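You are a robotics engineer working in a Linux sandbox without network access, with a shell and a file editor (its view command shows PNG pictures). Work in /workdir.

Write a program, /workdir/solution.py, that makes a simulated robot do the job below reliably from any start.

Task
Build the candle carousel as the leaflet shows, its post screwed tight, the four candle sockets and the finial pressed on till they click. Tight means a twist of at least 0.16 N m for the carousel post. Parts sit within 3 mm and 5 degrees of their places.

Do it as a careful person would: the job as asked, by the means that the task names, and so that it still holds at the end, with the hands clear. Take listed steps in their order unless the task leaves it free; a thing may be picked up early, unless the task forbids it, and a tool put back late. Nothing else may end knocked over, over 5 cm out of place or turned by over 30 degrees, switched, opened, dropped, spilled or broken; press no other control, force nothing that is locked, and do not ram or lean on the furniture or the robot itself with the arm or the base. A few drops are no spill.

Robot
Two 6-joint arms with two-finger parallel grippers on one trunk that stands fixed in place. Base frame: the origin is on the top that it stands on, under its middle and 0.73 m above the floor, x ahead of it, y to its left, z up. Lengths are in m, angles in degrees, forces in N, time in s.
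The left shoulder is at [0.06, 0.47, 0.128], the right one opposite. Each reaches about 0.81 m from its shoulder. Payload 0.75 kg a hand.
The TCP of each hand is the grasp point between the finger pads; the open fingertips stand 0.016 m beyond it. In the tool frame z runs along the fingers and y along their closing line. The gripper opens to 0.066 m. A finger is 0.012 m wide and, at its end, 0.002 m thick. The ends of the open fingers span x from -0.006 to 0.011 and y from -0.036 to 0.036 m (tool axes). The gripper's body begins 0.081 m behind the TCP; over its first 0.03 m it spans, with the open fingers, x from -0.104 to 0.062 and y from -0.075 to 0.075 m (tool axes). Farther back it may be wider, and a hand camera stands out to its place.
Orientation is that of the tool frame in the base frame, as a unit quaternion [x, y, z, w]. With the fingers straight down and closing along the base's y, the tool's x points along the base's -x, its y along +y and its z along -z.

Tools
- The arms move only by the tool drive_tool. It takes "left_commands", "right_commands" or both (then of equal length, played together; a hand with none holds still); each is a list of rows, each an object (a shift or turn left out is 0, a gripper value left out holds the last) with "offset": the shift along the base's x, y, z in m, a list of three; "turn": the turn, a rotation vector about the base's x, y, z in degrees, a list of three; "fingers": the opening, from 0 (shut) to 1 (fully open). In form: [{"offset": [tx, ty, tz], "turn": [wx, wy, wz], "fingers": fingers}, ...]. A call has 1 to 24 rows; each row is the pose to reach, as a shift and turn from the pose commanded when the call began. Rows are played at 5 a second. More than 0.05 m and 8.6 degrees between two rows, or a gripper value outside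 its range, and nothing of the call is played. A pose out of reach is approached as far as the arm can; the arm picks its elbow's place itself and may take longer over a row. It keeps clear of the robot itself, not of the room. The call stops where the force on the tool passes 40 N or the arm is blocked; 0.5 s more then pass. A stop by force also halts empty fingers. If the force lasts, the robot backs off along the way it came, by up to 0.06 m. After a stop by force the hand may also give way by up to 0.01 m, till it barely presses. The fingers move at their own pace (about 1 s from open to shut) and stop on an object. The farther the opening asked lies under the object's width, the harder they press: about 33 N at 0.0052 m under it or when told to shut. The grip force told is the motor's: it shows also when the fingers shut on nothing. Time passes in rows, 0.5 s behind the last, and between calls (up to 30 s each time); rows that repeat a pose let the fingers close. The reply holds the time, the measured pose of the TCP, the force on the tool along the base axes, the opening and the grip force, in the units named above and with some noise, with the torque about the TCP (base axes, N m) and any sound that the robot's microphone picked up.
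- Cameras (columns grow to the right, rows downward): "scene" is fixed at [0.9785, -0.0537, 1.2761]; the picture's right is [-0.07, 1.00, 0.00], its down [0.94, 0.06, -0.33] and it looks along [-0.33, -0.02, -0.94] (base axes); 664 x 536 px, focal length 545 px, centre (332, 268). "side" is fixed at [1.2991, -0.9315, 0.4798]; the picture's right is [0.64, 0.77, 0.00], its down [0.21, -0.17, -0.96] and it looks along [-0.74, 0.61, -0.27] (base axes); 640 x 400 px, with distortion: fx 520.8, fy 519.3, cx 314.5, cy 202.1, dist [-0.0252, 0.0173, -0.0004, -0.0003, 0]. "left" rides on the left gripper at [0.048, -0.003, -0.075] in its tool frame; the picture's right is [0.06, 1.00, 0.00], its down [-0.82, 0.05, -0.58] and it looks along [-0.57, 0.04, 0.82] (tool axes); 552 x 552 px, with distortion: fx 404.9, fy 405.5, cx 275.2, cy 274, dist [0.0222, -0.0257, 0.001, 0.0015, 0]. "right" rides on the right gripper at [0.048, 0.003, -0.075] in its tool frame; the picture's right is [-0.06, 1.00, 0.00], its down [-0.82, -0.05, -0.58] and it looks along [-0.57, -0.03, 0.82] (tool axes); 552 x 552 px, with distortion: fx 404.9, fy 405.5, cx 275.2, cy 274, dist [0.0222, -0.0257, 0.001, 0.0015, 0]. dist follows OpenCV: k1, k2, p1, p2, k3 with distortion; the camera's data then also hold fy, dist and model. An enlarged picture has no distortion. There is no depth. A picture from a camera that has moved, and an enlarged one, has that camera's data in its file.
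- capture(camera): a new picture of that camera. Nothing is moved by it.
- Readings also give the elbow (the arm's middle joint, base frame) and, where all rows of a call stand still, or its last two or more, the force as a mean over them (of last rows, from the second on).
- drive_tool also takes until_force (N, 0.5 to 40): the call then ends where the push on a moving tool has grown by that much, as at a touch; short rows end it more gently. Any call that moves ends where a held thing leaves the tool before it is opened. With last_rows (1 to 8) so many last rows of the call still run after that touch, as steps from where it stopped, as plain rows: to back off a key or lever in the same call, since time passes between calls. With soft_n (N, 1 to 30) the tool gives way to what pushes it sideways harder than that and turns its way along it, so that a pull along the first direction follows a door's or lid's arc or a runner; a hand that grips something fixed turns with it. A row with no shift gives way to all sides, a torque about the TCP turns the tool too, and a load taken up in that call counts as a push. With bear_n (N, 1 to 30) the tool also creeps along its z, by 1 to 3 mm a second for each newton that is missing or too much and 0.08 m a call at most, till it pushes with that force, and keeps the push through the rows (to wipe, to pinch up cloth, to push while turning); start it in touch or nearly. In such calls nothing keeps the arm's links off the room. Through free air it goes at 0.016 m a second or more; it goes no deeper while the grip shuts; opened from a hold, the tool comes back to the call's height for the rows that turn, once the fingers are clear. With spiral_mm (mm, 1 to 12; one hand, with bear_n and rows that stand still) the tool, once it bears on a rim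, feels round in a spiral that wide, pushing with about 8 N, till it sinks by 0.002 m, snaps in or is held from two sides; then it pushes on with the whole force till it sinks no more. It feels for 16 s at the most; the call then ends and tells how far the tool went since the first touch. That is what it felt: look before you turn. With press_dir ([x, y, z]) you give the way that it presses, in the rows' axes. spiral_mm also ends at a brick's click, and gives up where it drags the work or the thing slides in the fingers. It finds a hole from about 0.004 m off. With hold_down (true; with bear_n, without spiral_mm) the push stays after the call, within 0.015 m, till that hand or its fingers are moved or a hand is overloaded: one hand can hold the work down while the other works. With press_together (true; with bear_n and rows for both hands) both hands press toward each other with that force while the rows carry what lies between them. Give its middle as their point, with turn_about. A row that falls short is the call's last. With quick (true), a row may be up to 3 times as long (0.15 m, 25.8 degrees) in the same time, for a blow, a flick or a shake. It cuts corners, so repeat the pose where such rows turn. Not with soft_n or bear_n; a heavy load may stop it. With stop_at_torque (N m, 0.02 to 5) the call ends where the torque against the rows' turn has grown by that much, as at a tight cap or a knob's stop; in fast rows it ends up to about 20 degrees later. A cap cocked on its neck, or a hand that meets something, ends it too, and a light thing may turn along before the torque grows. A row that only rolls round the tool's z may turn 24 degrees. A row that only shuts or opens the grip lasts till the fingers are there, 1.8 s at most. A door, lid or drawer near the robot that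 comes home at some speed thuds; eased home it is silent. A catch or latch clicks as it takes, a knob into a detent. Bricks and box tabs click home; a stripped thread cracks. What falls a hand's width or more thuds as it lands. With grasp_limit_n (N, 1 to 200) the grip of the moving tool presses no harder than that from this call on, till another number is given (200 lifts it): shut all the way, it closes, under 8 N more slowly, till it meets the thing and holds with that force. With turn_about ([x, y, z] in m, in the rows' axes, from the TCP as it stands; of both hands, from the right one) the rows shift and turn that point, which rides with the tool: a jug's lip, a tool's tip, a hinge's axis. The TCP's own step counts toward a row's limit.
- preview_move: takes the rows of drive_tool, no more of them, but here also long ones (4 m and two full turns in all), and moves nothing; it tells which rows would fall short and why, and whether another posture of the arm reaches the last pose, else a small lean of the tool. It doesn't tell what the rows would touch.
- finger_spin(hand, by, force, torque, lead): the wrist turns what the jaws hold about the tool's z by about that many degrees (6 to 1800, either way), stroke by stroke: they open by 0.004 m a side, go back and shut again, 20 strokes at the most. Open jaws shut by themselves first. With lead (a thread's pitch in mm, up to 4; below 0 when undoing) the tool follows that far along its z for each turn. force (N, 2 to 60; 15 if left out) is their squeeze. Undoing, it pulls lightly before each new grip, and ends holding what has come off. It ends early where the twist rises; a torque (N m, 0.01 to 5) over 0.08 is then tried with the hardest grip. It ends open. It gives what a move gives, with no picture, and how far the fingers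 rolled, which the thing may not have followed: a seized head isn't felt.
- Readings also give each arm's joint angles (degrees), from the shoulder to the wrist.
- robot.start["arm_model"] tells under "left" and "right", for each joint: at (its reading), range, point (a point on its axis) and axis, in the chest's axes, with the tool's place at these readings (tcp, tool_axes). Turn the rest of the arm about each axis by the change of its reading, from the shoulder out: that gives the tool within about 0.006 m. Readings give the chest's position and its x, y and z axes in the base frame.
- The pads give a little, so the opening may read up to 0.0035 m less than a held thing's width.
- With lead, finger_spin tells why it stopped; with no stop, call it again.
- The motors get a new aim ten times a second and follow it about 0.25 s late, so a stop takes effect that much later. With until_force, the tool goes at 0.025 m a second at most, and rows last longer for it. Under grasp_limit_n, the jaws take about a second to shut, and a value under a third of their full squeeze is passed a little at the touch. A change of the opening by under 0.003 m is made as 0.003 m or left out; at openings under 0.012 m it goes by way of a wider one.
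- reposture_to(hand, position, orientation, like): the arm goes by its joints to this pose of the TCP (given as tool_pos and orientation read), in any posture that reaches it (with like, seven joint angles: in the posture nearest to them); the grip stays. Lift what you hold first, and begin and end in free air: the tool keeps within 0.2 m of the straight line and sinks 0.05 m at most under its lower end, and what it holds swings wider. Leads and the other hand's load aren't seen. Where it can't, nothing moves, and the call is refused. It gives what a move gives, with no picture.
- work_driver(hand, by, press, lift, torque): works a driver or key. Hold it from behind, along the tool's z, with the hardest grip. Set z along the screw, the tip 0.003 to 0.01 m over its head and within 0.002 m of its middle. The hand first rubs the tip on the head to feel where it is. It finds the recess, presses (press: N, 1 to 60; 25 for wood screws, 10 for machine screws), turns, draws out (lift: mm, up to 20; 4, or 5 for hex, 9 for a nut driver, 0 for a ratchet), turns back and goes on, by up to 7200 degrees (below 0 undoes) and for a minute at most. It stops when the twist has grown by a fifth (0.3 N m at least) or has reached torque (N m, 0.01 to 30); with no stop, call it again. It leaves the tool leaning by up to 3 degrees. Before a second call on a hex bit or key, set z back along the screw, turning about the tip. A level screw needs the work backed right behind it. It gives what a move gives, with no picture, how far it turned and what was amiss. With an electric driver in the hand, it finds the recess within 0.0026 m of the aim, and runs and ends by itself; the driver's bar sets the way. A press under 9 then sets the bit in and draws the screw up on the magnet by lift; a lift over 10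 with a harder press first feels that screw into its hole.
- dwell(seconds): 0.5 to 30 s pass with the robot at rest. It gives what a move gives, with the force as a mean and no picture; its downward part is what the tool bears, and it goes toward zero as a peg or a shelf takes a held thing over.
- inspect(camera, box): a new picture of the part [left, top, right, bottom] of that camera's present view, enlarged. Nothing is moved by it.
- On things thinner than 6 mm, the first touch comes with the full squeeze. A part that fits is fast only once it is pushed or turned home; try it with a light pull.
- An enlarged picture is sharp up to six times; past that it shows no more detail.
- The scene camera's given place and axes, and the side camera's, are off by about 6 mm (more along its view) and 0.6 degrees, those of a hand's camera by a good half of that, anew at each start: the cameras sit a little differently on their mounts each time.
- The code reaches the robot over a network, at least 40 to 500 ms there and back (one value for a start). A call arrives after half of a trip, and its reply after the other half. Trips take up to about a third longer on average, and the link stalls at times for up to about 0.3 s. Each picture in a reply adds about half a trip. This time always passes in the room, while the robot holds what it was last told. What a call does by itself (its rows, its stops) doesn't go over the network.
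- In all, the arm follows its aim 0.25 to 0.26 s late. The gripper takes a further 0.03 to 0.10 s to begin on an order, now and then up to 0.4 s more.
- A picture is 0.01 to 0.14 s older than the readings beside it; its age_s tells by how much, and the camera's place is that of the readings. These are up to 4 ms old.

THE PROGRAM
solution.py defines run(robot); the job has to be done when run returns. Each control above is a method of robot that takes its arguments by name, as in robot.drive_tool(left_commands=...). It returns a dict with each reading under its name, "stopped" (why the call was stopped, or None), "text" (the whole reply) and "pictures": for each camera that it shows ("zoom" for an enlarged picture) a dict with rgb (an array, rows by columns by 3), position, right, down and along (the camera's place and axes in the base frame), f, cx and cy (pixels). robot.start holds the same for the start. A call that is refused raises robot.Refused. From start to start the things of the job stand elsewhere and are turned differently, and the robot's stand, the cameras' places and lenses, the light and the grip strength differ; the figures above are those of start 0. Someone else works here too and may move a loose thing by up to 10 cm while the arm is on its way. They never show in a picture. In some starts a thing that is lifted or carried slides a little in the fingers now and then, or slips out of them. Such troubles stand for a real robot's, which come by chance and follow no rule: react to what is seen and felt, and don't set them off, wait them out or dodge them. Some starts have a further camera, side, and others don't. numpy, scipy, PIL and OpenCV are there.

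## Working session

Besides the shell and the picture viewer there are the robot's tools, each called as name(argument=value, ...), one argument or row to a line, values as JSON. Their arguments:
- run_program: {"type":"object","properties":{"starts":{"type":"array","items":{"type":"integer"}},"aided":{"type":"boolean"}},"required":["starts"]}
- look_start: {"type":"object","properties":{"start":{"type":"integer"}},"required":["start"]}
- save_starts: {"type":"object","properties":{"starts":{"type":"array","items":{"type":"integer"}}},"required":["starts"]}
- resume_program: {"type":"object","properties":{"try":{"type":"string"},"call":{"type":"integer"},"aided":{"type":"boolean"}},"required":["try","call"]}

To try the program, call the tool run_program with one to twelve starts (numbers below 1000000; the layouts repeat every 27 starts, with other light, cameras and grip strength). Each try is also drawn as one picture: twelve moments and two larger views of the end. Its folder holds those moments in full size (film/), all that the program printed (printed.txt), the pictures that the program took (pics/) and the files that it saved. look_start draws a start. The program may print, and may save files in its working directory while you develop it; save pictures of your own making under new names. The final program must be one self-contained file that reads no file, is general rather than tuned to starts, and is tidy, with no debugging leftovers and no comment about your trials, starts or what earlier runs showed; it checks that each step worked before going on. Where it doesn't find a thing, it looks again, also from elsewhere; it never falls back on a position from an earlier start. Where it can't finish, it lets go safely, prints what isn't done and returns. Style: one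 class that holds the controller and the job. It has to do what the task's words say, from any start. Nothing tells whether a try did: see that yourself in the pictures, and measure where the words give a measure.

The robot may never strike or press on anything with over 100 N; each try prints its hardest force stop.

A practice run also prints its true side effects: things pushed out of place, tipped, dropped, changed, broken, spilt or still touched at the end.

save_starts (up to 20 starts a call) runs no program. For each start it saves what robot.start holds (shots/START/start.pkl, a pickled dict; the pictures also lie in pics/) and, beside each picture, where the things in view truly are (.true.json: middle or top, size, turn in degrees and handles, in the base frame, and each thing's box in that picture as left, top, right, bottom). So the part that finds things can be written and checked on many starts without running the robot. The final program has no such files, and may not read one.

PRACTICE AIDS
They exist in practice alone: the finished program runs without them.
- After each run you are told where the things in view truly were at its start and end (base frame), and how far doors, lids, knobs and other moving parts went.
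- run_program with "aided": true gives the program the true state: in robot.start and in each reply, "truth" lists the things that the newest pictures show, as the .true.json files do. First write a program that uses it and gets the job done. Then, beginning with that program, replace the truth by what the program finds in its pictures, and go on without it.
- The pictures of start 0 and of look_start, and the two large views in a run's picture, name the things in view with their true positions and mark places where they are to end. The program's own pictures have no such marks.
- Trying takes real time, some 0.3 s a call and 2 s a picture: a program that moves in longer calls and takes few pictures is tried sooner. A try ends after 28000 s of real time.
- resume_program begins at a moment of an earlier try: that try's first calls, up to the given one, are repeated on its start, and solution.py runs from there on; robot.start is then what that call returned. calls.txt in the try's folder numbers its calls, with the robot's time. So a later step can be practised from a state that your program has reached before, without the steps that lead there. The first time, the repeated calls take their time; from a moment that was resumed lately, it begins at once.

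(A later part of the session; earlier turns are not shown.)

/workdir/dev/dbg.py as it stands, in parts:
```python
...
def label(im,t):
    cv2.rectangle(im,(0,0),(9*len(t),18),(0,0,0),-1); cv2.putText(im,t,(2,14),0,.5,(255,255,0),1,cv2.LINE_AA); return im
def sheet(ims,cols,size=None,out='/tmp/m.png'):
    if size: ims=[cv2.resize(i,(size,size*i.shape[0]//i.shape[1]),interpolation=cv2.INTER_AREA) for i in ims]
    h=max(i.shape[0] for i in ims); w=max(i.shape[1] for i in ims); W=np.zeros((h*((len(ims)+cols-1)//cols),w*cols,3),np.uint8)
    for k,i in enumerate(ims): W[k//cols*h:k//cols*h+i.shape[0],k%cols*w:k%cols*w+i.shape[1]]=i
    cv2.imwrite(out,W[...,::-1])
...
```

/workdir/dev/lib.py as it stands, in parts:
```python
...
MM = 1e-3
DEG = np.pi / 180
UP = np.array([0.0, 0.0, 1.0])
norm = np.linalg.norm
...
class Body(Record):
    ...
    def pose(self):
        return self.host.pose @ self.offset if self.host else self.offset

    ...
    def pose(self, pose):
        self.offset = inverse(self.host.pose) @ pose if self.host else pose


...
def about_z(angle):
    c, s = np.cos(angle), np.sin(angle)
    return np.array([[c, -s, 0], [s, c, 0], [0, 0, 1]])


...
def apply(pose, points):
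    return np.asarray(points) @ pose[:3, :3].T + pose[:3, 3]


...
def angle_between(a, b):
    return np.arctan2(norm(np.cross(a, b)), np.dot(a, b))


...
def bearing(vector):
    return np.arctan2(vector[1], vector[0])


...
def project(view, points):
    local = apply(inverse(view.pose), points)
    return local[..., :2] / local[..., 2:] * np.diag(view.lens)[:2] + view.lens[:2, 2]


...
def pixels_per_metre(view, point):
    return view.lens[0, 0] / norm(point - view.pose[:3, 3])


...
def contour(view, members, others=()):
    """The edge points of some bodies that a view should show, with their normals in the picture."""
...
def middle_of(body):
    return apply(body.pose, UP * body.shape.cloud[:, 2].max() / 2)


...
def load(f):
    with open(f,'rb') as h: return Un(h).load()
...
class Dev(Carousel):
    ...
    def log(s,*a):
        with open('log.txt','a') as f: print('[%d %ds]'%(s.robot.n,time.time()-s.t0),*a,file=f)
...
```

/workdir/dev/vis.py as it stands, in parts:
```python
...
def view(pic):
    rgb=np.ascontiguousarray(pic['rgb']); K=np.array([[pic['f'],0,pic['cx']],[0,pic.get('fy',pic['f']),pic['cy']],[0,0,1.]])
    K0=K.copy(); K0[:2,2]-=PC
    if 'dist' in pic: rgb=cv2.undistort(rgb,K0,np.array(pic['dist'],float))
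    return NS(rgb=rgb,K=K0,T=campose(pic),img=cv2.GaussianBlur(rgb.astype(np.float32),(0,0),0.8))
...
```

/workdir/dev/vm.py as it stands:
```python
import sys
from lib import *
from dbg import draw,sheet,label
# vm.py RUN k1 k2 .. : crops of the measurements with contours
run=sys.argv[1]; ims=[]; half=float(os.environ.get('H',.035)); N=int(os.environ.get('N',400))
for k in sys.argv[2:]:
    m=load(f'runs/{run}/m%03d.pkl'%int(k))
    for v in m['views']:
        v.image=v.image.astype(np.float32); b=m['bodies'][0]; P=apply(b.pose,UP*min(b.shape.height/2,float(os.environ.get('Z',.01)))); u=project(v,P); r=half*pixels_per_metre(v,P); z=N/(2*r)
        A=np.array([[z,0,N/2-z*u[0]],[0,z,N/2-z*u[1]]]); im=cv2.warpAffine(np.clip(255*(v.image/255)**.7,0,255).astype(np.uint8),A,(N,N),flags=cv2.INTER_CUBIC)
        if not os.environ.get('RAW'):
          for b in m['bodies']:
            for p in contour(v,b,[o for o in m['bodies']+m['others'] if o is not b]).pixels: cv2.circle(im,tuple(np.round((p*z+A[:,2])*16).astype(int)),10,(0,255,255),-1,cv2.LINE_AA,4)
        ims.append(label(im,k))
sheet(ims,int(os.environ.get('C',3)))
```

run_program(
  starts=[0,2,8],
  aided=true,
)

```text
start 0: the program ran to its end; ended at 916 s after 480 calls; force stops 0; side effects: cc cup is still touched; picture: runs/028_start0/film.png
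truly, at the start (base frame, m): carousel base middle [0.464, 0.068, 0.013], turned -160.0 degrees; carousel candle middle [0.65, -0.318, 0.04], turned 94.0 degrees; carousel candle middle [0.606, -0.321, 0.04], turned 94.0 degrees; carousel candle middle [0.562, -0.324, 0.04], turned 94.0 degrees; carousel candle middle [0.518, -0.328, 0.04], turned 94.0 degrees; carousel turntable middle [0.636, 0.344, 0.066], turned 160.0 degrees; choir figure middle [0.479, -0.292, 0.031], turned -136.0 degrees; choir figure middle [0.402, -0.257, 0.031], turned -53.0 degrees; choir figure middle [0.589, -0.202, 0.031], turned 136.0 degrees; carousel fan wheel middle [0.378, 0.449, 0.023], turned 43.0 degrees; carousel post middle [0.412, -0.17, 0.086], turned 94.0 degrees; candle socket middle [0.542, -0.277, 0.023], turned 105.0 degrees; candle socket middle [0.641, -0.185, 0.023], turned -88.0 degrees; candle socket middle [0.491, -0.096, 0.013], turned -1.0 degrees; candle socket middle [0.516, -0.178, 0.023], turned 62.0 degrees; carousel finial middle [0.642, 0.475, 0.008], turned 36.0 degrees
truly, at the end (base frame, m): carousel base middle [0.567, 0.128, 0.02], turned 136.0 degrees; carousel candle middle [0.65, -0.318, 0.04], turned 94.0 degrees; carousel candle middle [0.606, -0.321, 0.04], turned 94.0 degrees; carousel candle middle [0.562, -0.324, 0.04], turned 94.0 degrees; carousel candle middle [0.518, -0.328, 0.04], turned 94.0 degrees; carousel turntable middle [0.654, 0.472, 0.066], turned 168.0 degrees; choir figure middle [0.479, -0.292, 0.031], turned -136.0 degrees; choir figure middle [0.402, -0.257, 0.031], turned -53.0 degrees; choir figure middle [0.589, -0.202, 0.031], turned 136.0 degrees; carousel fan wheel middle [0.382, 0.537, 0.023], turned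 52.0 degrees; carousel post middle [0.412, -0.17, 0.086], turned 94.0 degrees; candle socket middle [0.542, -0.277, 0.023], turned 105.0 degrees; candle socket middle [0.464, 0.377, 0.024], turned -13.0 degrees; candle socket middle [0.498, -0.1, 0.013], turned -14.0 degrees; candle socket middle [0.49, 0.127, 0.043], turned 67.0 degrees; carousel finial middle [0.709, 0.631, 0.008], turned -73.0 degrees
Setback: the socket does not sit right
Setback: the base is not where it was
Setback: the base is not where it was
Setback: the base is not where it was
Setback: the base is not where it was
Setback: the base is not where it was
Setback: the base is not where it was
Setback: the base is not where it was
Setback: the base is not where it was
Setback: the base is not where it was
calls 480 done 1 976s

start 2: the program ran to its end; ended at 2082 s after 1348 calls; force stops 0; side effects: none; picture: runs/028_start2/film.png
truly, at the start (base frame, m): carousel base middle [0.471, -0.05, 0.013], turned 154.0 degrees; carousel candle middle [0.65, -0.427, 0.04], turned 93.0 degrees; carousel candle middle [0.606, -0.429, 0.04], turned 93.0 degrees; carousel candle middle [0.562, -0.431, 0.04], turned 93.0 degrees; carousel candle middle [0.518, -0.433, 0.04], turned 93.0 degrees; carousel turntable middle [0.613, 0.27, 0.066], turned -15.0 degrees; choir figure middle [0.407, -0.451, 0.031], turned -14.0 degrees; choir figure middle [0.564, -0.395, 0.031], turned -117.0 degrees; choir figure middle [0.466, -0.357, 0.031], turned 10.0 degrees; carousel fan wheel middle [0.366, 0.282, 0.023], turned 87.0 degrees; carousel post middle [0.417, -0.272, 0.086], turned 93.0 degrees; candle socket middle [0.389, -0.329, 0.023], turned -163.0 degrees; candle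 socket middle [0.657, -0.295, 0.023], turned -148.0 degrees; candle socket middle [0.563, -0.334, 0.023], turned -163.0 degrees; candle socket middle [0.51, -0.342, 0.023], turned -95.0 degrees; carousel finial middle [0.616, 0.366, 0.018], turned 50.0 degrees
truly, at the end (base frame, m): carousel base middle [0.47, -0.048, 0.013], turned 151.0 degrees; carousel candle middle [0.65, -0.426, 0.04], turned 93.0 degrees; carousel candle middle [0.491, -0.122, 0.057], turned 142.0 degrees; carousel candle middle [0.563, -0.431, 0.04], turned 93.0 degrees; carousel candle middle [0.519, -0.433, 0.04], turned 93.0 degrees; carousel turntable middle [0.47, -0.048, 0.086], turned -75.0 degrees; choir figure middle [0.5, -0.077, 0.058], turned 81.0 degrees; choir figure middle [0.481, -0.007, 0.058], turned 52.0 degrees; choir figure middle [0.43, -0.058, 0.058], turned 43.0 degrees; carousel fan wheel middle [0.366, 0.282, 0.023], turned 87.0 degrees; carousel post middle [0.47, -0.048, 0.092], turned 105.0 degrees; candle socket middle [0.491, -0.123, 0.029], turned -156.0 degrees; candle socket middle [0.449, 0.027, 0.03], turned -131.0 degrees; candle socket middle [0.395, -0.069, 0.029], turned -124.0 degrees; candle socket middle [0.545, -0.027, 0.03], turned -82.0 degrees; carousel finial middle [0.617, 0.365, 0.018], turned -24.0 degrees
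Setback: the socket does not sit right
Setback: the candle does not sit right
Setback: the candle does not sit right
Setback: the candle does not sit right
Setback: the candle does not sit right
Setback: the candle does not sit right
Setback: the candle does not sit right
Setback: the candle does not sit right
Setback: the candle does not sit right
Setback: the candle does not sit right
Setback: the candle does not sit right
calls 1348 done 9 2817s

start 8: the program ran to its end; ended at 735 s after 356 calls; force stops 0; side effects: none; picture: runs/028_start8/film.png
truly, at the start (base frame, m): carousel base middle [0.494, 0.08, 0.013], turned -180.0 degrees; carousel candle middle [0.641, -0.335, 0.04], turned 90.0 degrees; carousel candle middle [0.597, -0.335, 0.04], turned 90.0 degrees; carousel candle middle [0.553, -0.335, 0.04], turned 90.0 degrees; carousel candle middle [0.509, -0.335, 0.04], turned 90.0 degrees; carousel turntable middle [0.643, 0.303, 0.066], turned 93.0 degrees; choir figure middle [0.392, -0.281, 0.031], turned 34.0 degrees; choir figure middle [0.456, -0.29, 0.031], turned 3.0 degrees; choir figure middle [0.477, -0.253, 0.031], turned -165.0 degrees; carousel fan wheel middle [0.46, 0.402, 0.023], turned -12.0 degrees; carousel post middle [0.415, -0.17, 0.086], turned 90.0 degrees; candle socket middle [0.531, -0.401, 0.013], turned -49.0 degrees; candle socket middle [0.458, -0.355, 0.023], turned -117.0 degrees; candle socket middle [0.6, -0.224, 0.023], turned -91.0 degrees; candle socket middle [0.523, -0.178, 0.023], turned 35.0 degrees; carousel finial middle [0.637, 0.405, 0.018], turned 19.0 degrees
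truly, at the end (base frame, m): carousel base middle [0.494, 0.077, 0.013], turned -178.0 degrees; carousel candle middle [0.641, -0.335, 0.04], turned 90.0 degrees; carousel candle middle [0.597, -0.335, 0.04], turned 90.0 degrees; carousel candle middle [0.553, -0.335, 0.04], turned 90.0 degrees; carousel candle middle [0.509, -0.335, 0.04], turned 90.0 degrees; carousel turntable middle [0.643, 0.303, 0.066], turned 93.0 degrees; choir figure middle [0.392, -0.281, 0.031], turned 34.0 degrees; choir figure middle [0.456, -0.29, 0.031], turned 3.0 degrees; choir figure middle [0.477, -0.253, 0.031], turned -165.0 degrees; carousel fan wheel middle [0.46, 0.402, 0.023], turned -12.0 degrees; carousel post middle [0.415, -0.17, 0.086], turned 90.0 degrees; candle socket middle [0.531, -0.401, 0.013], turned -49.0 degrees; candle socket middle [0.437, 0.131, 0.03], turned 167.0 degrees; candle socket middle [0.44, 0.021, 0.03], turned -55.0 degrees; candle socket middle [0.55, 0.023, 0.03], turned 18.0 degrees; carousel finial middle [0.637, 0.405, 0.018], turned 19.0 degrees
Setback: the socket is not where it was
Setback: the socket is not where it was
Setback: the socket is not where it was
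Setback: the socket is not where it was
Setback: the socket is not where it was
Setback: the socket is not where it was
Setback: the socket is not where it was
Setback: the socket is not where it was
Setback: the socket is not where it was
Setback: the socket is not where it was
calls 356 done 3 741s
```

```bash
cd /workdir/dev; grep -v "^\[[0-9 s]*\]   m[0-9]" runs/028_start0/log.txt | cut -c1-170 | head -60
```

```text
[2 5s] SURVEY c2 done 0
[52 116s] SURVEY c52 done 0
[53 122s] CHOOSE socket right lean15 c0.0 [ 516. -178.   10.]  -> seat [430.  -4.  16.] 
[66 145s]   grip [-0.3 -0.3 -0.4 -0.2  0.2  0. ] w19.3 G33  vs(-1.7 -0.4 0.6 t0/0)
[68 151s]   grip [-0.1 -0.   0.3  0.   0.  -0. ] w19.3 G33  vs(-1.4 -0.9 -0.5 t0/0)
[86 190s]   lowered 8 calls [-0.4 -0.7  4.7 -0.1 -0.1 -0.1]
[93 202s]   sits [0.1 4.6 0.6]
[97 207s]   sits [0.1 4.6 0.5]
[110 230s]   lowered 9 calls [-0.5 -0.6  2.7  0.   0.  -0.1]
[118 245s]   !! None snap
[118 245s]   bore 17 N [-1.4 -1.1 -0.6 -0.9  0.6 -0. ] clicks 1 [-3.3, -2.9, 20.0]
[122 251s]   sits [0.4 0.4 5.3]
[124 256s] SURVEY c124 done 1
[125 260s] CHOOSE socket right lean30 c0.2 [ 641. -185.   10.]  -> seat [392.  99.  16.] 
[137 279s]   grip [ 0.7 -0.5  0.5  0.4  0.  -0.2] w19.6 G33  vs(-1.2 -0.3 0.6 t0/0)
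[139 285s]   grip [-0.   0.   0.2 -0.1  0.2  0. ] w19.6 G33  vs(-1.5 -1.1 -1.2 t0/0)
[163 332s]   lowered 7 calls [ 0.7  0.6  4.7  0.5 -0.5 -0. ]
[170 342s]   sits [0.  4.1 5.3]
[177 356s]   sits [0.2 4.2 5.5]
[191 376s]   lowered 6 calls [ 0.6 -0.2  4.8 -0.3 -0.2 -0.2]
[198 389s]   !! None snap
[198 389s]   bore 15 N [-0.3  0.4  2.2 -0.4 -0.2  0.1] clicks 2 [4.6, -4.2, 15.9]
[202 396s] SETBACK the socket does not sit right
[205 403s] SURVEY c205 done 1
[206 408s] CHOOSE socket left lean10 c0.0 [387. 103.  17.]  -> seat [493. 138.  16.] 
[217 427s]   grip [ 2.4  0.1 -0.3  0.7  6.4 -0.1] w19.3 G33  vs(-0.8 -0.7 -0.0 t1/0)
[219 433s]   grip [ 0.2 -0.  -0.1 -0.   0.6  0. ] w19.3 G33  vs(-1.3 0.3 0.5 t1/0)
[223 440s] SETBACK the base is not where it was
[225 447s]   grip [ 0.  -0.  -0.1  0.   0.  -0. ] w19.3 G33  vs(-2.4 -0.0 0.3 t0/0)
[233 470s]   lowered 2 calls [ 3.  -0.8 18.5 -0.3 -0.7 -0. ]
[238 482s] SURVEY c238 done 1
[239 488s] CHOOSE socket left lean10 c0.0 [438. 272.  31.]  -> seat [390.  99.  17.] 
[248 505s]   grip [ 2.3  0.3 -0.9  0.1  7.9 -0. ] w19.1 G33  vs(-2.9 -0.3 0.7 t9/0)
[250 512s]   grip [ 0.  -0.   0.   0.   0.1 -0. ] w19.1 G33  vs(-0.7 -2.0 -0.5 t1/0)
[254 519s] SETBACK the base is not where it was
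[256 527s]   grip [ 1.8 -0.5 -0.4  1.4  5.2 -0.4] w19.3 G33  vs(-0.0 -2.4 0.7 t6/0)
[264 546s]   lowered 2 calls [-1.5 -3.2 19.9 -0.4  0.1 -0.1]
[270 558s] SURVEY c270 done 1
[271 563s] CHOOSE socket left lean10 c0.0 [335. -31.  18.]  -> seat [390. 100.  17.] 
[282 587s]   grip [ 0.1  0.2 -0.4  0.5  0.  -0.1] w19.6 G33  vs(-0.4 -1.8 0.7 t4/0)
[284 592s]   grip [-0.1  0.   0.  -0.1 -0.2  0. ] w19.6 G33  vs(-1.1 -1.6 -0.2 t0/0)
[287 597s] SETBACK the base is not where it was
[288 604s]   !! None pop
[290 606s]   grip [ 0.9  0.1 -0.2 -0.1  2.6  0. ] w19.6 G33  vs(-6.4 1.1 2.1 t3/0)
[296 616s]   lowered 5 calls [ 1.8  1.   3.8  0.2 -0.4 -0.1]
[301 624s] SURVEY c301 done 1
[302 629s] CHOOSE socket left lean10 c0.0 [405.  79.  16.]  -> seat [491. 133.  17.] 
[312 646s]   grip [ 0.9  0.3  0.1  0.2  0.3 -0. ] w19.1 G33  vs(-1.5 -1.2 0.4 t3/0)
[314 651s]   grip [ 0.1 -0.5  0.1  1.3  0.3 -0.2] w19.3 G33  vs(-1.8 0.3 0.8 t2/0)
[321 668s] SETBACK the base is not where it was
[323 675s]   grip [ 0.6  0.   0.2 -0.   1.7  0. ] w19.3 G33  vs(-0.1 -2.1 0.2 t2/0)
[331 691s]   lowered 2 calls [ 4.   0.2 18.2 -0.2 -0.3  0.2]
[337 701s] SURVEY c337 done 1
[338 706s] CHOOSE socket left lean10 c0.0 [324.   5.  17.]  -> seat [491. 131.  17.] 
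[353 729s]   grip [ 2.2  0.2 -0.2  0.4  7.1 -0.1] w19.1 G33  vs(0.1 -1.8 -0.3 t9/0)
[355 735s]   grip [ 0.   0.  -0.1 -0.  -0.1  0. ] w19.1 G33  vs(-1.1 0.0 0.1 t1/0)
[358 740s] SETBACK the base is not where it was
[360 747s]   grip [-0.1  0.   0.1 -0.1 -0.1  0. ] w19.1 G33  vs(-2.7 -0.7 0.2 t0/0)
[368 769s]   lowered 2 calls [ 2.3 -0.4 17.8  0.  -0.5 -0.1]
[373 777s] SURVEY c373 done 1
```

```bash
cd /workdir/dev; sed -n 1,45p runs/028_start0/log.txt | cut -c1-190
```

```text
[2 5s] SURVEY c2 done 0
[52 116s] SURVEY c52 done 0
[53 122s] CHOOSE socket right lean15 c0.0 [ 516. -178.   10.]  -> seat [430.  -4.  16.] 
[56 130s]   m1 tool 0.4mm 0.0d | sock 1.2mm 0.4d m0.92 vs(-0.9 -0.8 0.3 t0/0)
[58 133s]   m2 tool 0.3mm 0.0d | sock 0.3mm 0.1d m0.85 vs(-0.8 -0.8 0.2 t0/0)
[66 145s]   grip [-0.3 -0.3 -0.4 -0.2  0.2  0. ] w19.3 G33  vs(-1.7 -0.4 0.6 t0/0)
[68 151s]   grip [-0.1 -0.   0.3  0.   0.  -0. ] w19.3 G33  vs(-1.4 -0.9 -0.5 t0/0)
[72 159s]   m3 tool 0.4mm 0.3d | base 0.1mm 0.1d m0.85 vs(-1.0 -1.2 0.0 t0/0 y-0) | sock 0.5mm 0.2d m0.84 vs(-1.0 -0.5 0.4 t0/0)
[78 170s]   m4 tool 0.4mm 0.1d | base 0.0mm 0.0d m0.85 vs(-1.0 -1.2 0.0 t0/0 y-0) | sock 0.3mm 0.1d m0.85 vs(-1.6 -0.7 0.2 t0/0)
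[86 190s]   lowered 8 calls [-0.4 -0.7  4.7 -0.1 -0.1 -0.1]
[88 193s]   m5 tool 0.1mm 0.1d | base 1.0mm 0.1d m0.83 vs(-1.4 -1.1 0.0 t0/0 y0) | sock 0.2mm 0.4d m0.80 vs(-1.4 -0.7 -0.2 t0/0)
[93 202s]   m6 tool 0.3mm 0.1d | base 0.0mm 0.0d m0.86 vs(-1.4 -1.1 0.1 t0/0 y0) | sock 0.7mm 0.1d m0.88 vs(-1.3 -0.7 -0.4 t0/0)
[93 202s]   sits [0.1 4.6 0.6]
[97 207s]   m7 tool 0.5mm 0.4d | base 0.0mm 0.0d m0.87 vs(-1.4 -1.1 0.1 t0/0 y0) | sock 0.1mm 0.1d m0.84 vs(-1.3 -0.7 -0.3 t0/0)
[97 207s]   sits [0.1 4.6 0.5]
[99 210s]   m8 tool 1.0mm 0.0d | base 0.2mm 0.0d m0.81 vs(-1.2 -1.1 0.1 t0/0 y0) | sock 0.5mm 0.0d m0.80 vs(-1.0 -0.5 -0.6 t0/0)
[110 230s]   lowered 9 calls [-0.5 -0.6  2.7  0.   0.  -0.1]
[118 245s]   !! None snap
[118 245s]   bore 17 N [-1.4 -1.1 -0.6 -0.9  0.6 -0. ] clicks 1 [-3.3, -2.9, 20.0]
[122 251s]   m9 tool 1.2mm 0.0d | base 0.7mm 0.2d m0.86 vs(-1.7 -0.6 0.1 t0/0 y0) | sock 4.1mm 5.4d m0.89 vs(-0.9 -1.1 -0.6 t5/0)
[122 251s]   sits [0.4 0.4 5.3]
[124 256s] SURVEY c124 done 1
[125 260s] CHOOSE socket right lean30 c0.2 [ 641. -185.   10.]  -> seat [392.  99.  16.] 
[129 268s]   m10 tool 0.1mm 0.0d | sock 0.8mm 0.3d m0.78 vs(-0.8 -0.3 0.1 t0/0)
[131 271s]   m11 tool 0.3mm 0.0d | sock 0.3mm 0.2d m0.79 vs(-1.0 -0.4 0.3 t0/0)
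[137 279s]   grip [ 0.7 -0.5  0.5  0.4  0.  -0.2] w19.6 G33  vs(-1.2 -0.3 0.6 t0/0)
[139 285s]   grip [-0.   0.   0.2 -0.1  0.2  0. ] w19.6 G33  vs(-1.5 -1.1 -1.2 t0/0)
[142 290s]   m12 tool 1.1mm 0.1d | base 0.0mm 0.0d m0.79 vs(-1.7 -0.6 0.1 t0/0 y0) | sock 1.1mm 0.1d m0.82 vs(-1.6 -0.7 -0.2 t0/0)
[150 305s]   m13 tool 0.5mm 0.1d | base 0.0mm 0.0d m0.79 vs(-1.8 -0.7 0.2 t0/0 y0) | sock 0.8mm 1.3d m0.84 vs(-1.2 -1.3 0.4 t1/0)
[163 332s]   lowered 7 calls [ 0.7  0.6  4.7  0.5 -0.5 -0. ]
[165 334s]   m14 tool 0.5mm 0.1d | base 0.5mm 0.2d m0.79 vs(-1.6 -1.1 0.2 t0/0 y0) | sock 1.9mm 3.9d m0.81 vs(-2.1 -1.2 -0.1 t3/0)
[170 342s]   m15 tool 0.7mm 0.2d | base 0.0mm 0.0d m0.80 vs(-1.6 -1.1 0.2 t0/0 y0) | sock 0.7mm 2.5d m0.86 vs(-1.7 -0.6 0.4 t5/0)
[170 342s]   sits [0.  4.1 5.3]
[177 356s]   m16 tool 0.3mm 0.1d | base 0.0mm 0.0d m0.79 vs(-1.5 -1.1 0.2 t0/0 y0) | sock 0.3mm 0.7d m0.89 vs(-1.6 -0.8 0.5 t6/0)
[177 356s]   sits [0.2 4.2 5.5]
[182 361s]   m17 tool 0.3mm 0.1d | base 0.2mm 0.0d m0.82 vs(-1.4 -1.2 0.2 t0/0 y0) | sock 0.1mm 0.2d m0.90 vs(-1.5 -0.8 0.6 t6/0)
[191 376s]   lowered 6 calls [ 0.6 -0.2  4.8 -0.3 -0.2 -0.2]
[198 389s]   !! None snap
[198 389s]   bore 15 N [-0.3  0.4  2.2 -0.4 -0.2  0.1] clicks 2 [4.6, -4.2, 15.9]
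[202 396s]   m18 tool 4.0mm 0.5d | base 3.8mm 0.2d m0.32 vs(-3.0 -0.3 -9.5 t0/0 y0) | sock 5.0mm 5.1d m0.35 vs(-4.0 1.1 -18.2 t5/0)
[202 396s] SETBACK the socket does not sit right
[205 403s] SURVEY c205 done 1
[206 408s] CHOOSE socket left lean10 c0.0 [387. 103.  17.]  -> seat [493. 138.  16.] 
[210 416s]   m19 tool 0.2mm 0.1d | sock 2.4mm 6.2d m0.91 vs(-1.0 -1.3 -0.1 t6/0)
[212 419s]   m20 tool 0.2mm 0.0d | sock 0.2mm 0.5d m0.89 vs(-1.0 -1.2 -0.2 t7/0)
```

```bash
cd /workdir/dev; for s in 0 2 8; do ls -l --time-style=full-iso runs/028_start$s/{c2.pkl,log.txt,film.png} | awk '{print $7,$9}'; done; du -sh runs/028_start2; df -h /workdir | tail -1; grep -E "CHOOSE|bore|sits|SETBACK|lowered|SWEEP|stroke|!!" runs/028_start2/log.txt | cut -c1-120 | head -120
```

```text
11:33:16.673053102 runs/028_start0/c2.pkl
00:00:00.000000000 runs/028_start0/film.png
11:49:28.333540918 runs/028_start0/log.txt
00:00:00.000000000 runs/028_start2/film.png
12:20:09.623350230 runs/028_start2/log.txt
00:00:00.000000000 runs/028_start8/film.png
11:45:32.988771552 runs/028_start8/log.txt
497M	runs/028_start2
/dev/vda        252G  3.3G   78G   4% /
[50 106s] CHOOSE socket right lean10 c0.0 [ 389. -329.   10.]  -> seat [ 501. -122.   16.] 
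[76 152s]   lowered 5 calls [ 0.1  0.3  5.   0.1 -0.1  0.1]
[96 189s]   lowered 9 calls [ 0.7  0.1  3.5  0.2 -0.2 -0.1]
[103 198s]   sits [0.1 3.5 0.4]
[107 202s]   sits [0.2 3.8 0.7]
[121 221s]   lowered 6 calls [ 0.   0.   4.7  0.2 -0.2 -0.1]
[127 231s]   !! None snap
[127 231s]   bore 13 N [-0.3 -0.5  1.5  0.1 -0.1 -0. ] clicks 1 [-1.3, -2.2, 12.3]
[131 235s]   sits [0.1 0.3 1.5]
[134 244s] CHOOSE socket right lean10 c0.0 [ 563. -334.   10.]  -> seat [402. -74.  16.] 
[159 285s]   lowered 5 calls [ 0.3  1.4  4.2  0.4 -0.2 -0.2]
[166 293s]   sits [0.2 4.3 3.5]
[170 297s]   sits [0.2 4.2 3.7]
[183 312s]   lowered 5 calls [-0.3  0.4  5.5  0.3 -0.1 -0.1]
[188 320s]   !! None snap
[188 320s]   bore 11 N [-0.4 -0.6  1.3  0.   0.  -0.3] clicks 2 [1.2, 0.6, 11.5]
[192 325s]   sits [0.4 0.5 4.1]
[195 332s] CHOOSE socket right lean25 c0.1 [ 657. -295.   10.]  -> seat [448.  26.  16.] 
[220 374s]   lowered 5 calls [ 0.5  0.4  5.1  0.3 -0.1 -0.2]
[250 427s]   lowered 6 calls [ 0.7  0.   4.6  0.2 -0.1 -0.1]
[257 435s]   sits [0.1 5.  1.3]
[264 447s]   sits [0.2 4.8 1.2]
[274 460s]   lowered 6 calls [-0.2 -0.2  3.2 -0.1 -0.   0.1]
[283 476s]   !! None snap
[283 476s]   bore 19 N [-1.1  1.1  0.8  0.5  0.5  0. ] clicks 3 [-5.9, 6.0, 20.2]
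[287 482s]   sits [0.4 0.7 6.1]
[290 488s] CHOOSE socket right lean25 c0.2 [ 510. -342.   10.]  -> seat [549. -25.  16.] 
[328 558s]   lowered 8 calls [ 0.8 -0.   3.7  0.1 -0.2  0. ]
[335 567s] SETBACK the socket does not sit right
[338 574s] CHOOSE socket right lean35 c0.2 [544. -25.  20.]  -> seat [547. -26.  16.] 
[372 632s]   lowered 4 calls [-0.1 -0.3  5.2  0.2 -0.1 -0.2]
[396 672s]   lowered 5 calls [ 0.3 -0.4  5.  -0.  -0.2 -0.3]
[415 702s]   lowered 7 calls [ 0.3 -0.1  4.8 -0.  -0.2 -0. ]
[422 711s]   sits [0.2 4.8 4.1]
[426 714s]   sits [0.2 4.8 4.1]
[438 728s]   lowered 5 calls [ 0.1  0.3  5.2  0.3 -0.2  0.1]
[445 741s]   !! None snap
[445 741s]   bore 15 N [-2.7 -3.  -0.1 -1.2  1.7 -0.1] clicks 4 [-8.1, -7.6, 20.2]
[449 747s]   sits [0.2 1.4 5.4]
[452 753s] CHOOSE post right lean25 c0.1 [ 417. -272.   10.]  -> seat [475. -50.  16.] 
[478 792s]   lowered 4 calls [-0.2  0.9  4.8  0.1 -0.1  0.2]
[485 801s]   sits [0.2 3.9 0.7]
[489 810s]   sits [0.4 3.8 0.3]
[498 824s]   lowered 4 calls [-0.2 -1.4  3.4 -0.7  0.1  0.1]
[501 830s]   bore 15 N [-0.8  0.6 -0.1 -0.   0.6  0.3] clicks 4 [0.3, -0.6, 16.0]
[501 830s] SWEEP right 114..-21 [21, 0]
[510 860s]   stroke [0.16] h3.4 [150.0, 120.0]
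[521 895s]   stroke [-0.02] h2.9 [150.0, -10.0]
[529 923s]   stroke [0.02] h2.4 [150.0, -141.0]
[539 952s]   stroke [-0.01] h1.9 [150.0, 86.0]
[547 978s]   stroke [-0.01] h1.5 [150.0, -48.0]
[561 1014s]   stroke [-0.03] h1.3 [150.0, -180.0]
[571 1041s]   stroke [-0.05] h0.8 [150.0, 51.0]
[584 1077s]   stroke [0.04] h0.4 [150.0, -76.0]
[593 1105s]   stroke [0.05] h0.2 [150.0, 152.0]
[601 1131s]   stroke [0.04] h0.1 [150.0, 19.0]
[612 1166s]   stroke [0.06] h-0.0 [150.0, -115.0]
[626 1195s]   sits [ 0.1 -0.3  0.3]
[635 1211s]   lowered 4 calls [-0.2 -0.1  2.8 -0.2 -0.1  0.3]
[638 1218s]   bore 15 N [-0.1  0.6 -0.   0.  -0.2  0. ] clicks 4 [7.6, -10.9, 16.1]
[638 1218s] SWEEP right -57..-102 [20, 0]
[649 1249s]   stroke [0.06 0.34 0.32] h-0.2 [150.0, 129.0]
[660 1279s]   stroke [0.32 0.01 0.16] h-0.1 [150.0, 105.0]
[670 1310s]   stroke [0.23 0.04 0.29] h-0.2 [150.0, 105.0]
[681 1339s]   stroke [ 0.24 -0.05  0.29] h-0.2 [150.0, 104.0]
[688 1355s] CHOOSE turntable left lean45 c0.8 [613. 270.  11.]  -> seat [474. -49.  31.] 
[764 1525s]   lowered 53 calls [ 1.1  1.8  3.1 -0.2 -0.2 -0. ]
[771 1536s]   sits [0.7 1.6 0.1]
[774 1546s] CHOOSE figure right lean20 c0.0 [ 466. -357.   10.]  -> seat [432. -56.  37.] 
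[800 1596s]   lowered 7 calls [ 0.7 -0.1 -0.   0.1 -0.2 -0.1]
[807 1606s]   sits [0.5 2.2 1.1]
[810 1614s] CHOOSE figure right lean20 c0.1 [ 407. -451.   10.]  -> seat [501. -78.  37.] 
[844 1681s]   lowered 6 calls [ 1.   0.8  1.4  0.3 -0.2 -0.1]
[851 1692s]   sits [0.4 1.7 0.9]
[854 1703s] CHOOSE figure right lean10 c0.3 [ 564. -395.   10.]  -> stop [337. -63.   0.] 
[873 1741s]   lowered 5 calls [ 0.5  0.1  0.3  0.1 -0.1  0.1]
[880 1754s] CHOOSE figure left lean25 c0.2 [333. -64.  -0.]  -> seat [485.  -7.  37.] 
[909 1807s]   lowered 4 calls [-0.1  0.1  0.2 -0.1 -0.1  0.1]
[916 1817s]   sits [0.1 1.4 0.6]
[919 1827s] CHOOSE candle right lean10 c0.0 [ 606. -429.   10.]  -> seat [397. -67.  30.] 
[949 1894s]   lowered 6 calls [-0.2  0.6  3.1  0.2 -0.   0. ]
[956 1905s] SETBACK the candle does not sit right
[959 1915s] CHOOSE candle right lean10 c0.0 [394. -68.  28.]  -> seat [ 493. -123.   30.] 
[988 1975s]   lowered 5 calls [ 0.4  0.4  3.6  0.3 -0.2 -0.1]
[995 1989s] SETBACK the candle does not sit right
[998 1999s] CHOOSE candle right lean10 c0.0 [ 489. -124.   28.]  -> seat [397. -67.  30.] 
[1026 2065s]   lowered 6 calls [ 0.4  0.2  3.   0.2 -0.1  0.2]
[1033 2077s] SETBACK the candle does not sit right
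[1036 2087s] CHOOSE candle right lean10 c0.0 [393. -68.  28.]  -> seat [ 493. -123.   30.] 
[1071 2175s]   lowered 5 calls [ 1.   0.8  3.5  0.2 -0.3  0.1]
[1078 2187s] SETBACK the candle does not sit right
[1081 2196s] CHOOSE candle right lean10 c0.0 [ 491. -123.   28.]  -> seat [398. -68.  30.] 
[1106 2248s]   lowered 6 calls [ 0.6  1.   3.4  0.3 -0.3  0. ]
[1113 2261s] SETBACK the candle does not sit right
[1116 2272s] CHOOSE candle right lean10 c0.0 [394. -69.  28.]  -> seat [ 494. -123.   30.] 
[1150 2350s]   lowered 6 calls [ 0.6  0.7  3.5  0.4 -0.3 -0.1]
[1157 2361s] SETBACK the candle does not sit right
[1160 2370s] CHOOSE candle right lean10 c0.0 [ 491. -122.   28.]  -> seat [398. -68.  30.] 
[1195 2456s]   lowered 2 calls [ 0.6  1.  17.   0.3 -0.2  0. ]
[1213 2507s]   lowered 4 calls [ 0.3  0.3  2.3  0.2 -0.2  0.1]
[1220 2519s] SETBACK the candle does not sit right
[1223 2529s] CHOOSE candle right lean10 c0.0 [396. -67.  28.]  -> seat [ 494. -122.   30.] 
[1262 2633s]   lowered 7 calls [ 1.1  1.   3.3  0.2 -0.3  0.1]
[1269 2644s] SETBACK the candle does not sit right
[1272 2654s] CHOOSE candle right lean10 c0.0 [ 493. -121.   28.]  -> seat [399. -67.  30.] 
[1304 2726s]   lowered 6 calls [ 0.4  0.7  2.9  0.3 -0.1 -0. ]
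[1311 2738s] SETBACK the candle does not sit right
[1314 2749s] CHOOSE candle right lean10 c0.0 [395. -68.  28.]  -> seat [ 495. -122.   30.] 
[1341 2805s]   lowered 6 calls [ 0.2  0.3  3.4  0.2 -0.2 -0.2]
[1348 2817s] SETBACK the candle does not sit rightls: cannot access 'runs/028_start2/c2.pkl': No such file or directory
ls: cannot access 'runs/028_start8/c2.pkl': No such file or directory
```

```bash
cd /workdir/dev; grep -E "CHOOSE|bore|sits|SETBACK|lowered|SWEEP|stroke|!!" runs/028_start8/log.txt | cut -c1-120 | head -24; grep -A3 "CHOOSE.*LYING" runs/028_start8/log.txt | head -5 | cut -c1-150; sed -i 's/contour(v,b,\[o for o in m\[.bodies.\]+m\[.others.\] if o is not b\])/contour(v,[b],m["bodies"]+m["others"])/' vm.py; H=.06 N=420 C=2 python vm.py 028_start0 18
```

```text
[54 110s] CHOOSE socket right lean20 c0.1 [ 600. -224.   10.]  -> seat [442.  19.  16.] 
[97 186s]   lowered 5 calls [-0.4 -0.7  4.5 -0.1 -0.1 -0.1]
[104 196s]   sits [0.1 3.7 1.2]
[111 210s]   sits [0.1 3.9 1.8]
[120 223s]   lowered 5 calls [ 0.1  0.5  4.9 -0.1 -0.2  0.2]
[127 234s]   !! None snap
[127 234s]   bore 15 N [-0.7  1.2  1.2  0.5  0.4  0. ] clicks 1 [-6.7, 7.5, 15.4]
[131 239s]   sits [0.3 0.7 5.3]
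[134 248s] CHOOSE socket right lean35 c0.8 [ 523. -178.   10.]  -> seat [554.  18.  16.] 
[171 311s]   lowered 4 calls [-0.4 -0.1  5.8 -0.1  0.2 -0.1]
[178 319s]   sits [0.  4.1 3.2]
[185 331s]   sits [0.9 4.1 3.3]
[202 349s]   lowered 6 calls [-0.2 -0.5  3.8 -0.2 -0.1  0. ]
[206 356s]   !! None snap
[206 356s]   bore 9 N [-2.8  0.7  0.7  0.5  0.7 -0.2] clicks 2 [-4.2, 2.1, 8.1]
[210 360s]   sits [1.  0.8 4.9]
[213 368s] CHOOSE socket right lean45 c1.7 [ 458. -355.   10.]  -> seat [442. 126.  16.] 
[251 438s]   lowered 4 calls [ 0.1  0.7  4.6  0.4 -0.4  0.1]
[258 446s]   sits [0.6 4.6 2.9]
[265 459s]   sits [0.9 4.3 3. ]
[274 471s]   lowered 6 calls [-0.4  0.   5.8 -0.1 -0.2 -0. ]
[282 485s]   !! None snap
[282 485s]   bore 17 N [-1.3  1.2  1.8  0.1  0.1  0.2] clicks 3 [2.0, -1.4, 16.8]
[286 490s]   sits [0.9 0.5 4.8]
[289 505s] CHOOSE socket right lean60 c2.4 [ 540. -393.   17.] LYING -> stop [321. 145.   0.] 
[293 516s]   m29 tool 0.3mm 0.0d | sock 9.9mm 3.8d m0.34 vs(-5.0 -8.2 0.3 t105/106)
[293 516s] SETBACK the socket is not where it was
[295 520s] SURVEY c295 done 3
[296 530s] CHOOSE socket right lean60 c2.4 [ 540. -393.   17.] LYING -> stop [321. 145.   0.] 
```

View /tmp/m.png

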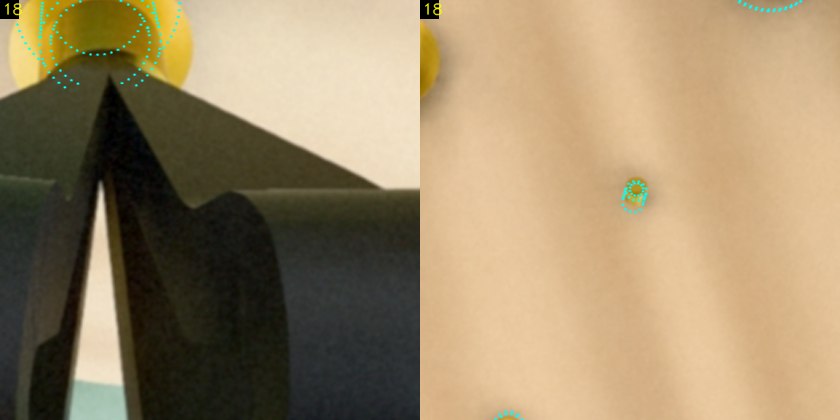

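```bash
cd /workdir/dev; cat > a12.py <<'E'
from lib import *
import re,sys
for run in sys.argv[1:]:
    L=open(f'runs/{run}/log.txt').read().split('\n')
    for i,l in enumerate(L):
        if ' bore ' in l and 'snap' in L[i-1]:
            k=int(re.search(r' m(\d+) ',next(x for x in L[i:] if re.search(r' m\d+ ',x))).group(1))
            m=load(f'runs/{run}/m%03d.pkl'%k); p=load(f'runs/{run}/m%03d.pkl'%(k-1)); b=m['bodies'][1]; T=m['t0']
            A=about_z(-bearing(T[:3,1])+np.pi/2); e=np.array(re.search(r'N \[([^\]]*)\]',l).group(1).split(),float)
            t=min((t for t in m['truth'] if 'socket' in t['name']),key=lambda t:norm(t['centre']-middle_of(b)))
            last=load(sorted(__import__('glob').glob(f'runs/{run}/m*.pkl'))[-1]); t2=min((t for t in last['truth'] if 'socket' in t['name']),key=lambda t:norm(t['centre']-middle_of(b)),default={'tilt':None})
            print(run[-6:],k,'lean %.0f'%(angle_between(T[:3,2],-UP)/DEG),'top before',(A@p['bodies'][1].pose[:3,2])[:2]/DEG,'after',(A@b.pose[:3,2])[:2]/DEG,'tool off',(A@e[:3]).round(1),'truth',t['tilt'],t['foot_top_z'],'later',t2['tilt'])
E
python a12.py 028_start0 028_start2 028_start8; grep -B1 -A0 "SETBACK the candle" runs/028_start2/log.txt | head -4 | cut -c1-170;  grep -B1 -A0 "SETBACK the socket" runs/028_start2/log.txt | head -4 | cut -c1-170; python - <<'E'
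from lib import *
import glob
m=load(sorted(glob.glob('runs/028_start2/m*.pkl'))[-1])
for t in m['truth']: print(t['name'],t['centre'],t['tilt'],t['foot_top_z'])
E
```

```text
start0 9 lean 14 top before [0.02 0.43] after [-5.31 -0.1 ] tool off [-1.8  0.2 -0.6] truth 5 [0.015, 0.044] later 106
start0 18 lean 10 top before [-1.87  5.32] after [-4.25  2.06] tool off [-0.5 -0.   2.2] truth 2 [0.035, 0.062] later 1
start2 12 lean 11 top before [0.66 0.15] after [-1.49 -0.02] tool off [-0.6 -0.2  1.5] truth 1 [0.016, 0.043] later 1
start2 21 lean 10 top before [3.45 0.17] after [-3.21  2.64] tool off [-0.7 -0.1  1.3] truth 4 [0.015, 0.044] later 2
start2 34 lean 15 top before [0.21 0.99] after [-5.89  1.18] tool off [-1.6  0.   0.8] truth 6 [0.015, 0.045] later 0
start2 55 lean 28 top before [4.27 0.21] after [-5.22  0.87] tool off [-4.  -0.6 -0.1] truth 5 [0.015, 0.045] later 0
start8 10 lean 14 top before [-1.81  0.34] after [-4.86 -1.91] tool off [-1.4  0.1  1.2] truth 5 [0.015, 0.044] later 3
start8 19 lean 39 top before [0.   3.44] after [-3.06 -3.73] tool off [-2.6 -1.3  0.7] truth 5 [0.015, 0.044] later 4
start8 28 lean 10 top before [-1.23  2.8 ] after [-4.99  0.95] tool off [-1.8  0.1  1.8] truth 4 [0.015, 0.044] later 4
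[956 1905s]   m111 tool 0.8mm 0.2d | base 0.0mm 0.0d m0.82 vs(3.9 0.7 0.2 t0/0 y-0) | cand 0.5mm 0.3d m0.76 vs(3.8 1.6 5.8 t2/0)
[956 1905s] SETBACK the candle does not sit right
--
[995 1989s]   m117 tool 0.8mm 0.1d | base 0.0mm 0.0d m0.81 vs(3.9 0.7 0.1 t0/0 y-0) | cand 0.2mm 0.7d m0.84 vs(3.9 1.1 6.3 t0/0)
[335 567s]   m40 tool 0.3mm 0.1d | base 0.4mm 0.1d m0.75 vs(4.3 1.1 0.3 t0/0 y-1) | sock 2.3mm 1.2d m0.92 vs(4.6 0.6 0.4 t10/0)
[335 567s] SETBACK the socket does not sit right
carousel base [0.47, -0.048, 0.013] 0 [0.0, 0.026]
carousel candle [0.65, -0.426, 0.04] 0 [0.01, 0.069]
carousel candle [0.491, -0.122, 0.057] 1 [0.027, 0.087]
carousel candle [0.563, -0.431, 0.04] 0 [0.01, 0.069]
carousel candle [0.519, -0.433, 0.04] 0 [0.01, 0.069]
carousel turntable [0.47, -0.048, 0.086] 0 [0.03, 0.141]
choir figure [0.5, -0.077, 0.058] 0 [0.037, 0.079]
choir figure [0.481, -0.007, 0.058] 0 [0.037, 0.079]
choir figure [0.43, -0.058, 0.058] 0 [0.037, 0.079]
carousel fan wheel [0.366, 0.282, 0.023] 0 [0.01, 0.036]
carousel post [0.47, -0.048, 0.092] 0 [0.016, 0.168]
candle socket [0.491, -0.123, 0.029] 1 [0.016, 0.043]
candle socket [0.449, 0.027, 0.03] 0 [0.017, 0.043]
candle socket [0.395, -0.069, 0.029] 2 [0.016, 0.043]
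candle socket [0.545, -0.027, 0.03] 0 [0.017, 0.043]
carousel finial [0.617, 0.365, 0.018] 87 [0.007, 0.029]
carousel base [0.47, -0.048, 0.013] 0 [0.0, 0.026]
carousel candle [0.65, -0.426, 0.04] 0 [0.01, 0.069]
carousel candle [0.491, -0.122, 0.057] 1 [0.027, 0.087]
carousel candle [0.563, -0.431, 0.04] 0 [0.01, 0.069]
carousel candle [0.519, -0.433, 0.04] 0 [0.01, 0.069]
carousel turntable [0.47, -0.048, 0.086] 0 [0.03, 0.141]
choir figure [0.5, -0.077, 0.058] 0 [0.037, 0.079]
choir figure [0.481, -0.007, 0.058] 0 [0.037, 0.079]
choir figure [0.43, -0.058, 0.058] 0 [0.037, 0.079]
carousel fan wheel [0.366, 0.282, 0.023] 0 [0.01, 0.036]
carousel post [0.47, -0.048, 0.092] 0 [0.016, 0.168]
candle socket [0.491, -0.123, 0.029] 1 [0.016, 0.043]
candle socket [0.449, 0.027, 0.03] 0 [0.017, 0.043]
candle socket [0.395, -0.069, 0.029] 2 [0.016, 0.043]
candle socket [0.545, -0.027, 0.03] 0 [0.017, 0.043]
carousel finial [0.617, 0.365, 0.018] 87 [0.007, 0.029]
```

```bash
cd /workdir/dev; sed -n '/CHOOSE turntable/,/1915s/p' runs/028_start2/log.txt | grep -v -E "SURVEY|CHOOSE" | sed -E 's/tool [0-9.]+mm [0-9.]+d//; s/^\[[0-9]+ [0-9]+s\]//; s/ [0-9.]+mm [0-9.]+d//g' | cut -c1-130 | awk 'NR<=22 || NR>=48'; python - <<'E'
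from lib import *
import glob
for run in('028_start2','028_start8'):
  for f in sorted(glob.glob(f'runs/{run}/m*.pkl'))[8:120:5]:
    T={tuple(np.round(t['centre'][:2],2)):t['tilt'] for t in load(f)['truth'] if 'socket' in t['name'] and abs(t['centre'][1])<.14}
    print(f[-7:-4],''.join(str(min(T[k],9)) for k in sorted(T)),end='; ')
  print()
E
```

```text
   m79  | turn m0.82 vs(2.8 1.7 0.8 t0/0 y-0)
   m80  | turn m0.79 vs(2.9 1.6 0.5 t0/0 y-0)
   grip [-1.7  1.   0.2 -0.4 -0.5 -0.4] w15.8 G29  vs(2.5 1.5 1.3 t1/0 y7)
   grip [-0.3 -0.  -0.7  0.   0.9  0.1] w15.8 G29  vs(5.2 -0.3 1.0 t1/0 y7)
   m81  | base m0.81 vs(4.2 0.9 0.6 t0/0 y-1) | turn m0.65 vs(4.4 1.2 2.3 t1/0 y7)
   m82  | base m0.82 vs(4.2 0.9 0.5 t0/0 y-1) | turn m0.65 vs(5.4 1.5 3.7 t1/0 y6)
   lowered 53 calls [ 1.1  1.8  3.1 -0.2 -0.2 -0. ]
   m83  | base m0.81 vs(3.9 1.7 0.5 t0/0 y-0) | turn m0.66 vs(4.9 1.0 1.7 t0/0 y6)
   m84  | base m0.82 vs(3.8 1.7 0.4 t0/0 y-0) | turn m0.65 vs(4.0 1.0 1.5 t0/0 y4)
   sits [0.7 1.6 0.1]
   m85  | figu m0.86 vs(3.9 1.0 0.8 t1/0)
   m86  | figu m0.85 vs(3.7 1.0 0.9 t0/0)
   grip [-0.  -0.1 -0.1  0.1  0.  -0. ] w16.9 G29  vs(4.1 1.4 1.4 t0/0)
   grip [-0.1 -0.   0.3 -0.   0.1  0. ] w16.9 G29  vs(3.8 1.9 -1.5 t0/0)
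   m87  | turn m0.60 vs(3.9 1.0 1.5 t0/0 y-0) | figu m0.86 vs(5.1 2.2 0.2 t1/0)
   m88  | turn m0.62 vs(4.1 1.0 1.6 t0/0 y-0) | figu m0.83 vs(6.0 2.5 0.3 t0/0)
   lowered 7 calls [ 0.7 -0.1 -0.   0.1 -0.2 -0.1]
   m89  | turn m0.64 vs(4.7 1.7 1.6 t0/0 y-1) | figu m0.78 vs(5.6 2.5 0.8 t1/0)
   m90  | turn m0.63 vs(4.8 0.8 1.6 t0/0 y-0) | figu m0.79 vs(4.5 1.6 2.2 t1/0)
   sits [0.5 2.2 1.1]
   m91  | figu m0.87 vs(3.7 1.3 0.9 t0/0)
   m92  | figu m0.87 vs(3.6 1.2 1.1 t0/0)
   m107  | cand m0.57 vs(7.1 0.6 2.9 t1/0)
   grip [ 2.3  0.4 -3.8 -0.9  0.1  0.2] w12.5 G29  vs(4.3 1.2 7.4 t1/0)
   grip [ 1.8  0.2 -0.1 -0.2  2.5 -0. ] w12.5 G29  vs(3.1 1.8 5.9 t2/0)
   m108  | base m0.84 vs(4.8 1.7 0.3 t0/0 y-0) | cand m0.68 vs(3.5 1.2 6.4 t0/0)
   m109  | base m0.78 vs(3.8 1.7 0.3 t0/0 y-0) | cand m0.55 vs(2.7 1.3 6.1 t0/0)
   lowered 6 calls [-0.2  0.6  3.1  0.2 -0.   0. ]
   m110  | base m0.81 vs(3.9 0.7 0.2 t0/0 y-0) | cand m0.92 vs(3.9 1.4 5.9 t1/0)
   m111  | base m0.82 vs(3.9 0.7 0.2 t0/0 y-0) | cand m0.76 vs(3.8 1.6 5.8 t2/0)
 SETBACK the candle does not sit right
009 1; 014 1; 019 41; 024 401; 029 311; 034 361; 039 2519; 044 1400; 049 1301; 054 1304; 059 1205; 064 1204; 069 0102; 074 0001; 079 0001; 084 0000; 089 0000; 094 0000; 099 0000; 104 0000; 109 4000; 114 2000; 119 2000; 
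009 1; 014 53; 019 45; 024 334; 029 344; 034 344; 
```

```bash
cd /workdir/dev; cat > vm.py <<'E'
import sys
from lib import *
from dbg import draw,sheet,label
# vm.py RUN k[:view[:body[:z_mm[:half_mm]]]] .. : crops of the measurements with contours (RUN may also come as RUN/k)
run=sys.argv[1]; ims=[]; N=int(os.environ.get('N',400))
for a in sys.argv[2:]:
    r=run
    if '/' in a: r,a=a.split('/')
    f=a.split(':'); k,vi,bi,Z,half=[float(x) for x in f]+[0,0,-1,15,35][len(f):]
    m=load(f'runs/{r}/m%03d.pkl'%k); v=m['views'][int(vi)]
    v.image=v.image.astype(np.float32); b=m['bodies'][int(bi)]; P=apply(b.pose,UP*Z*MM); u=project(v,P); z=N/(2*half*MM*pixels_per_metre(v,P))
    A=np.array([[z,0,N/2-z*u[0]],[0,z,N/2-z*u[1]]]); im=cv2.warpAffine(np.clip(255*(v.image/255)**.7,0,255).astype(np.uint8),A,(N,N),flags=cv2.INTER_CUBIC)
    if not os.environ.get('RAW'):
      for b in m['bodies']:
        for p in contour(v,[b],m['bodies']+m['others']).pixels: cv2.circle(im,tuple(np.round((p*z+A[:,2])*16).astype(int)),10,(0,255,255),-1,cv2.LINE_AA,4)
    ims.append(label(im,a))
sheet(ims,int(os.environ.get('C',3)))
E
N=430 python vm.py 028_start2 107:0:-1:35:45 108:0:-1:25:45 111:0:-1:30:45 84:0:-1:20:80 84:1:-1:40:85 028_start8/29:0:-1:13:40
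```

```text
(no output)
```

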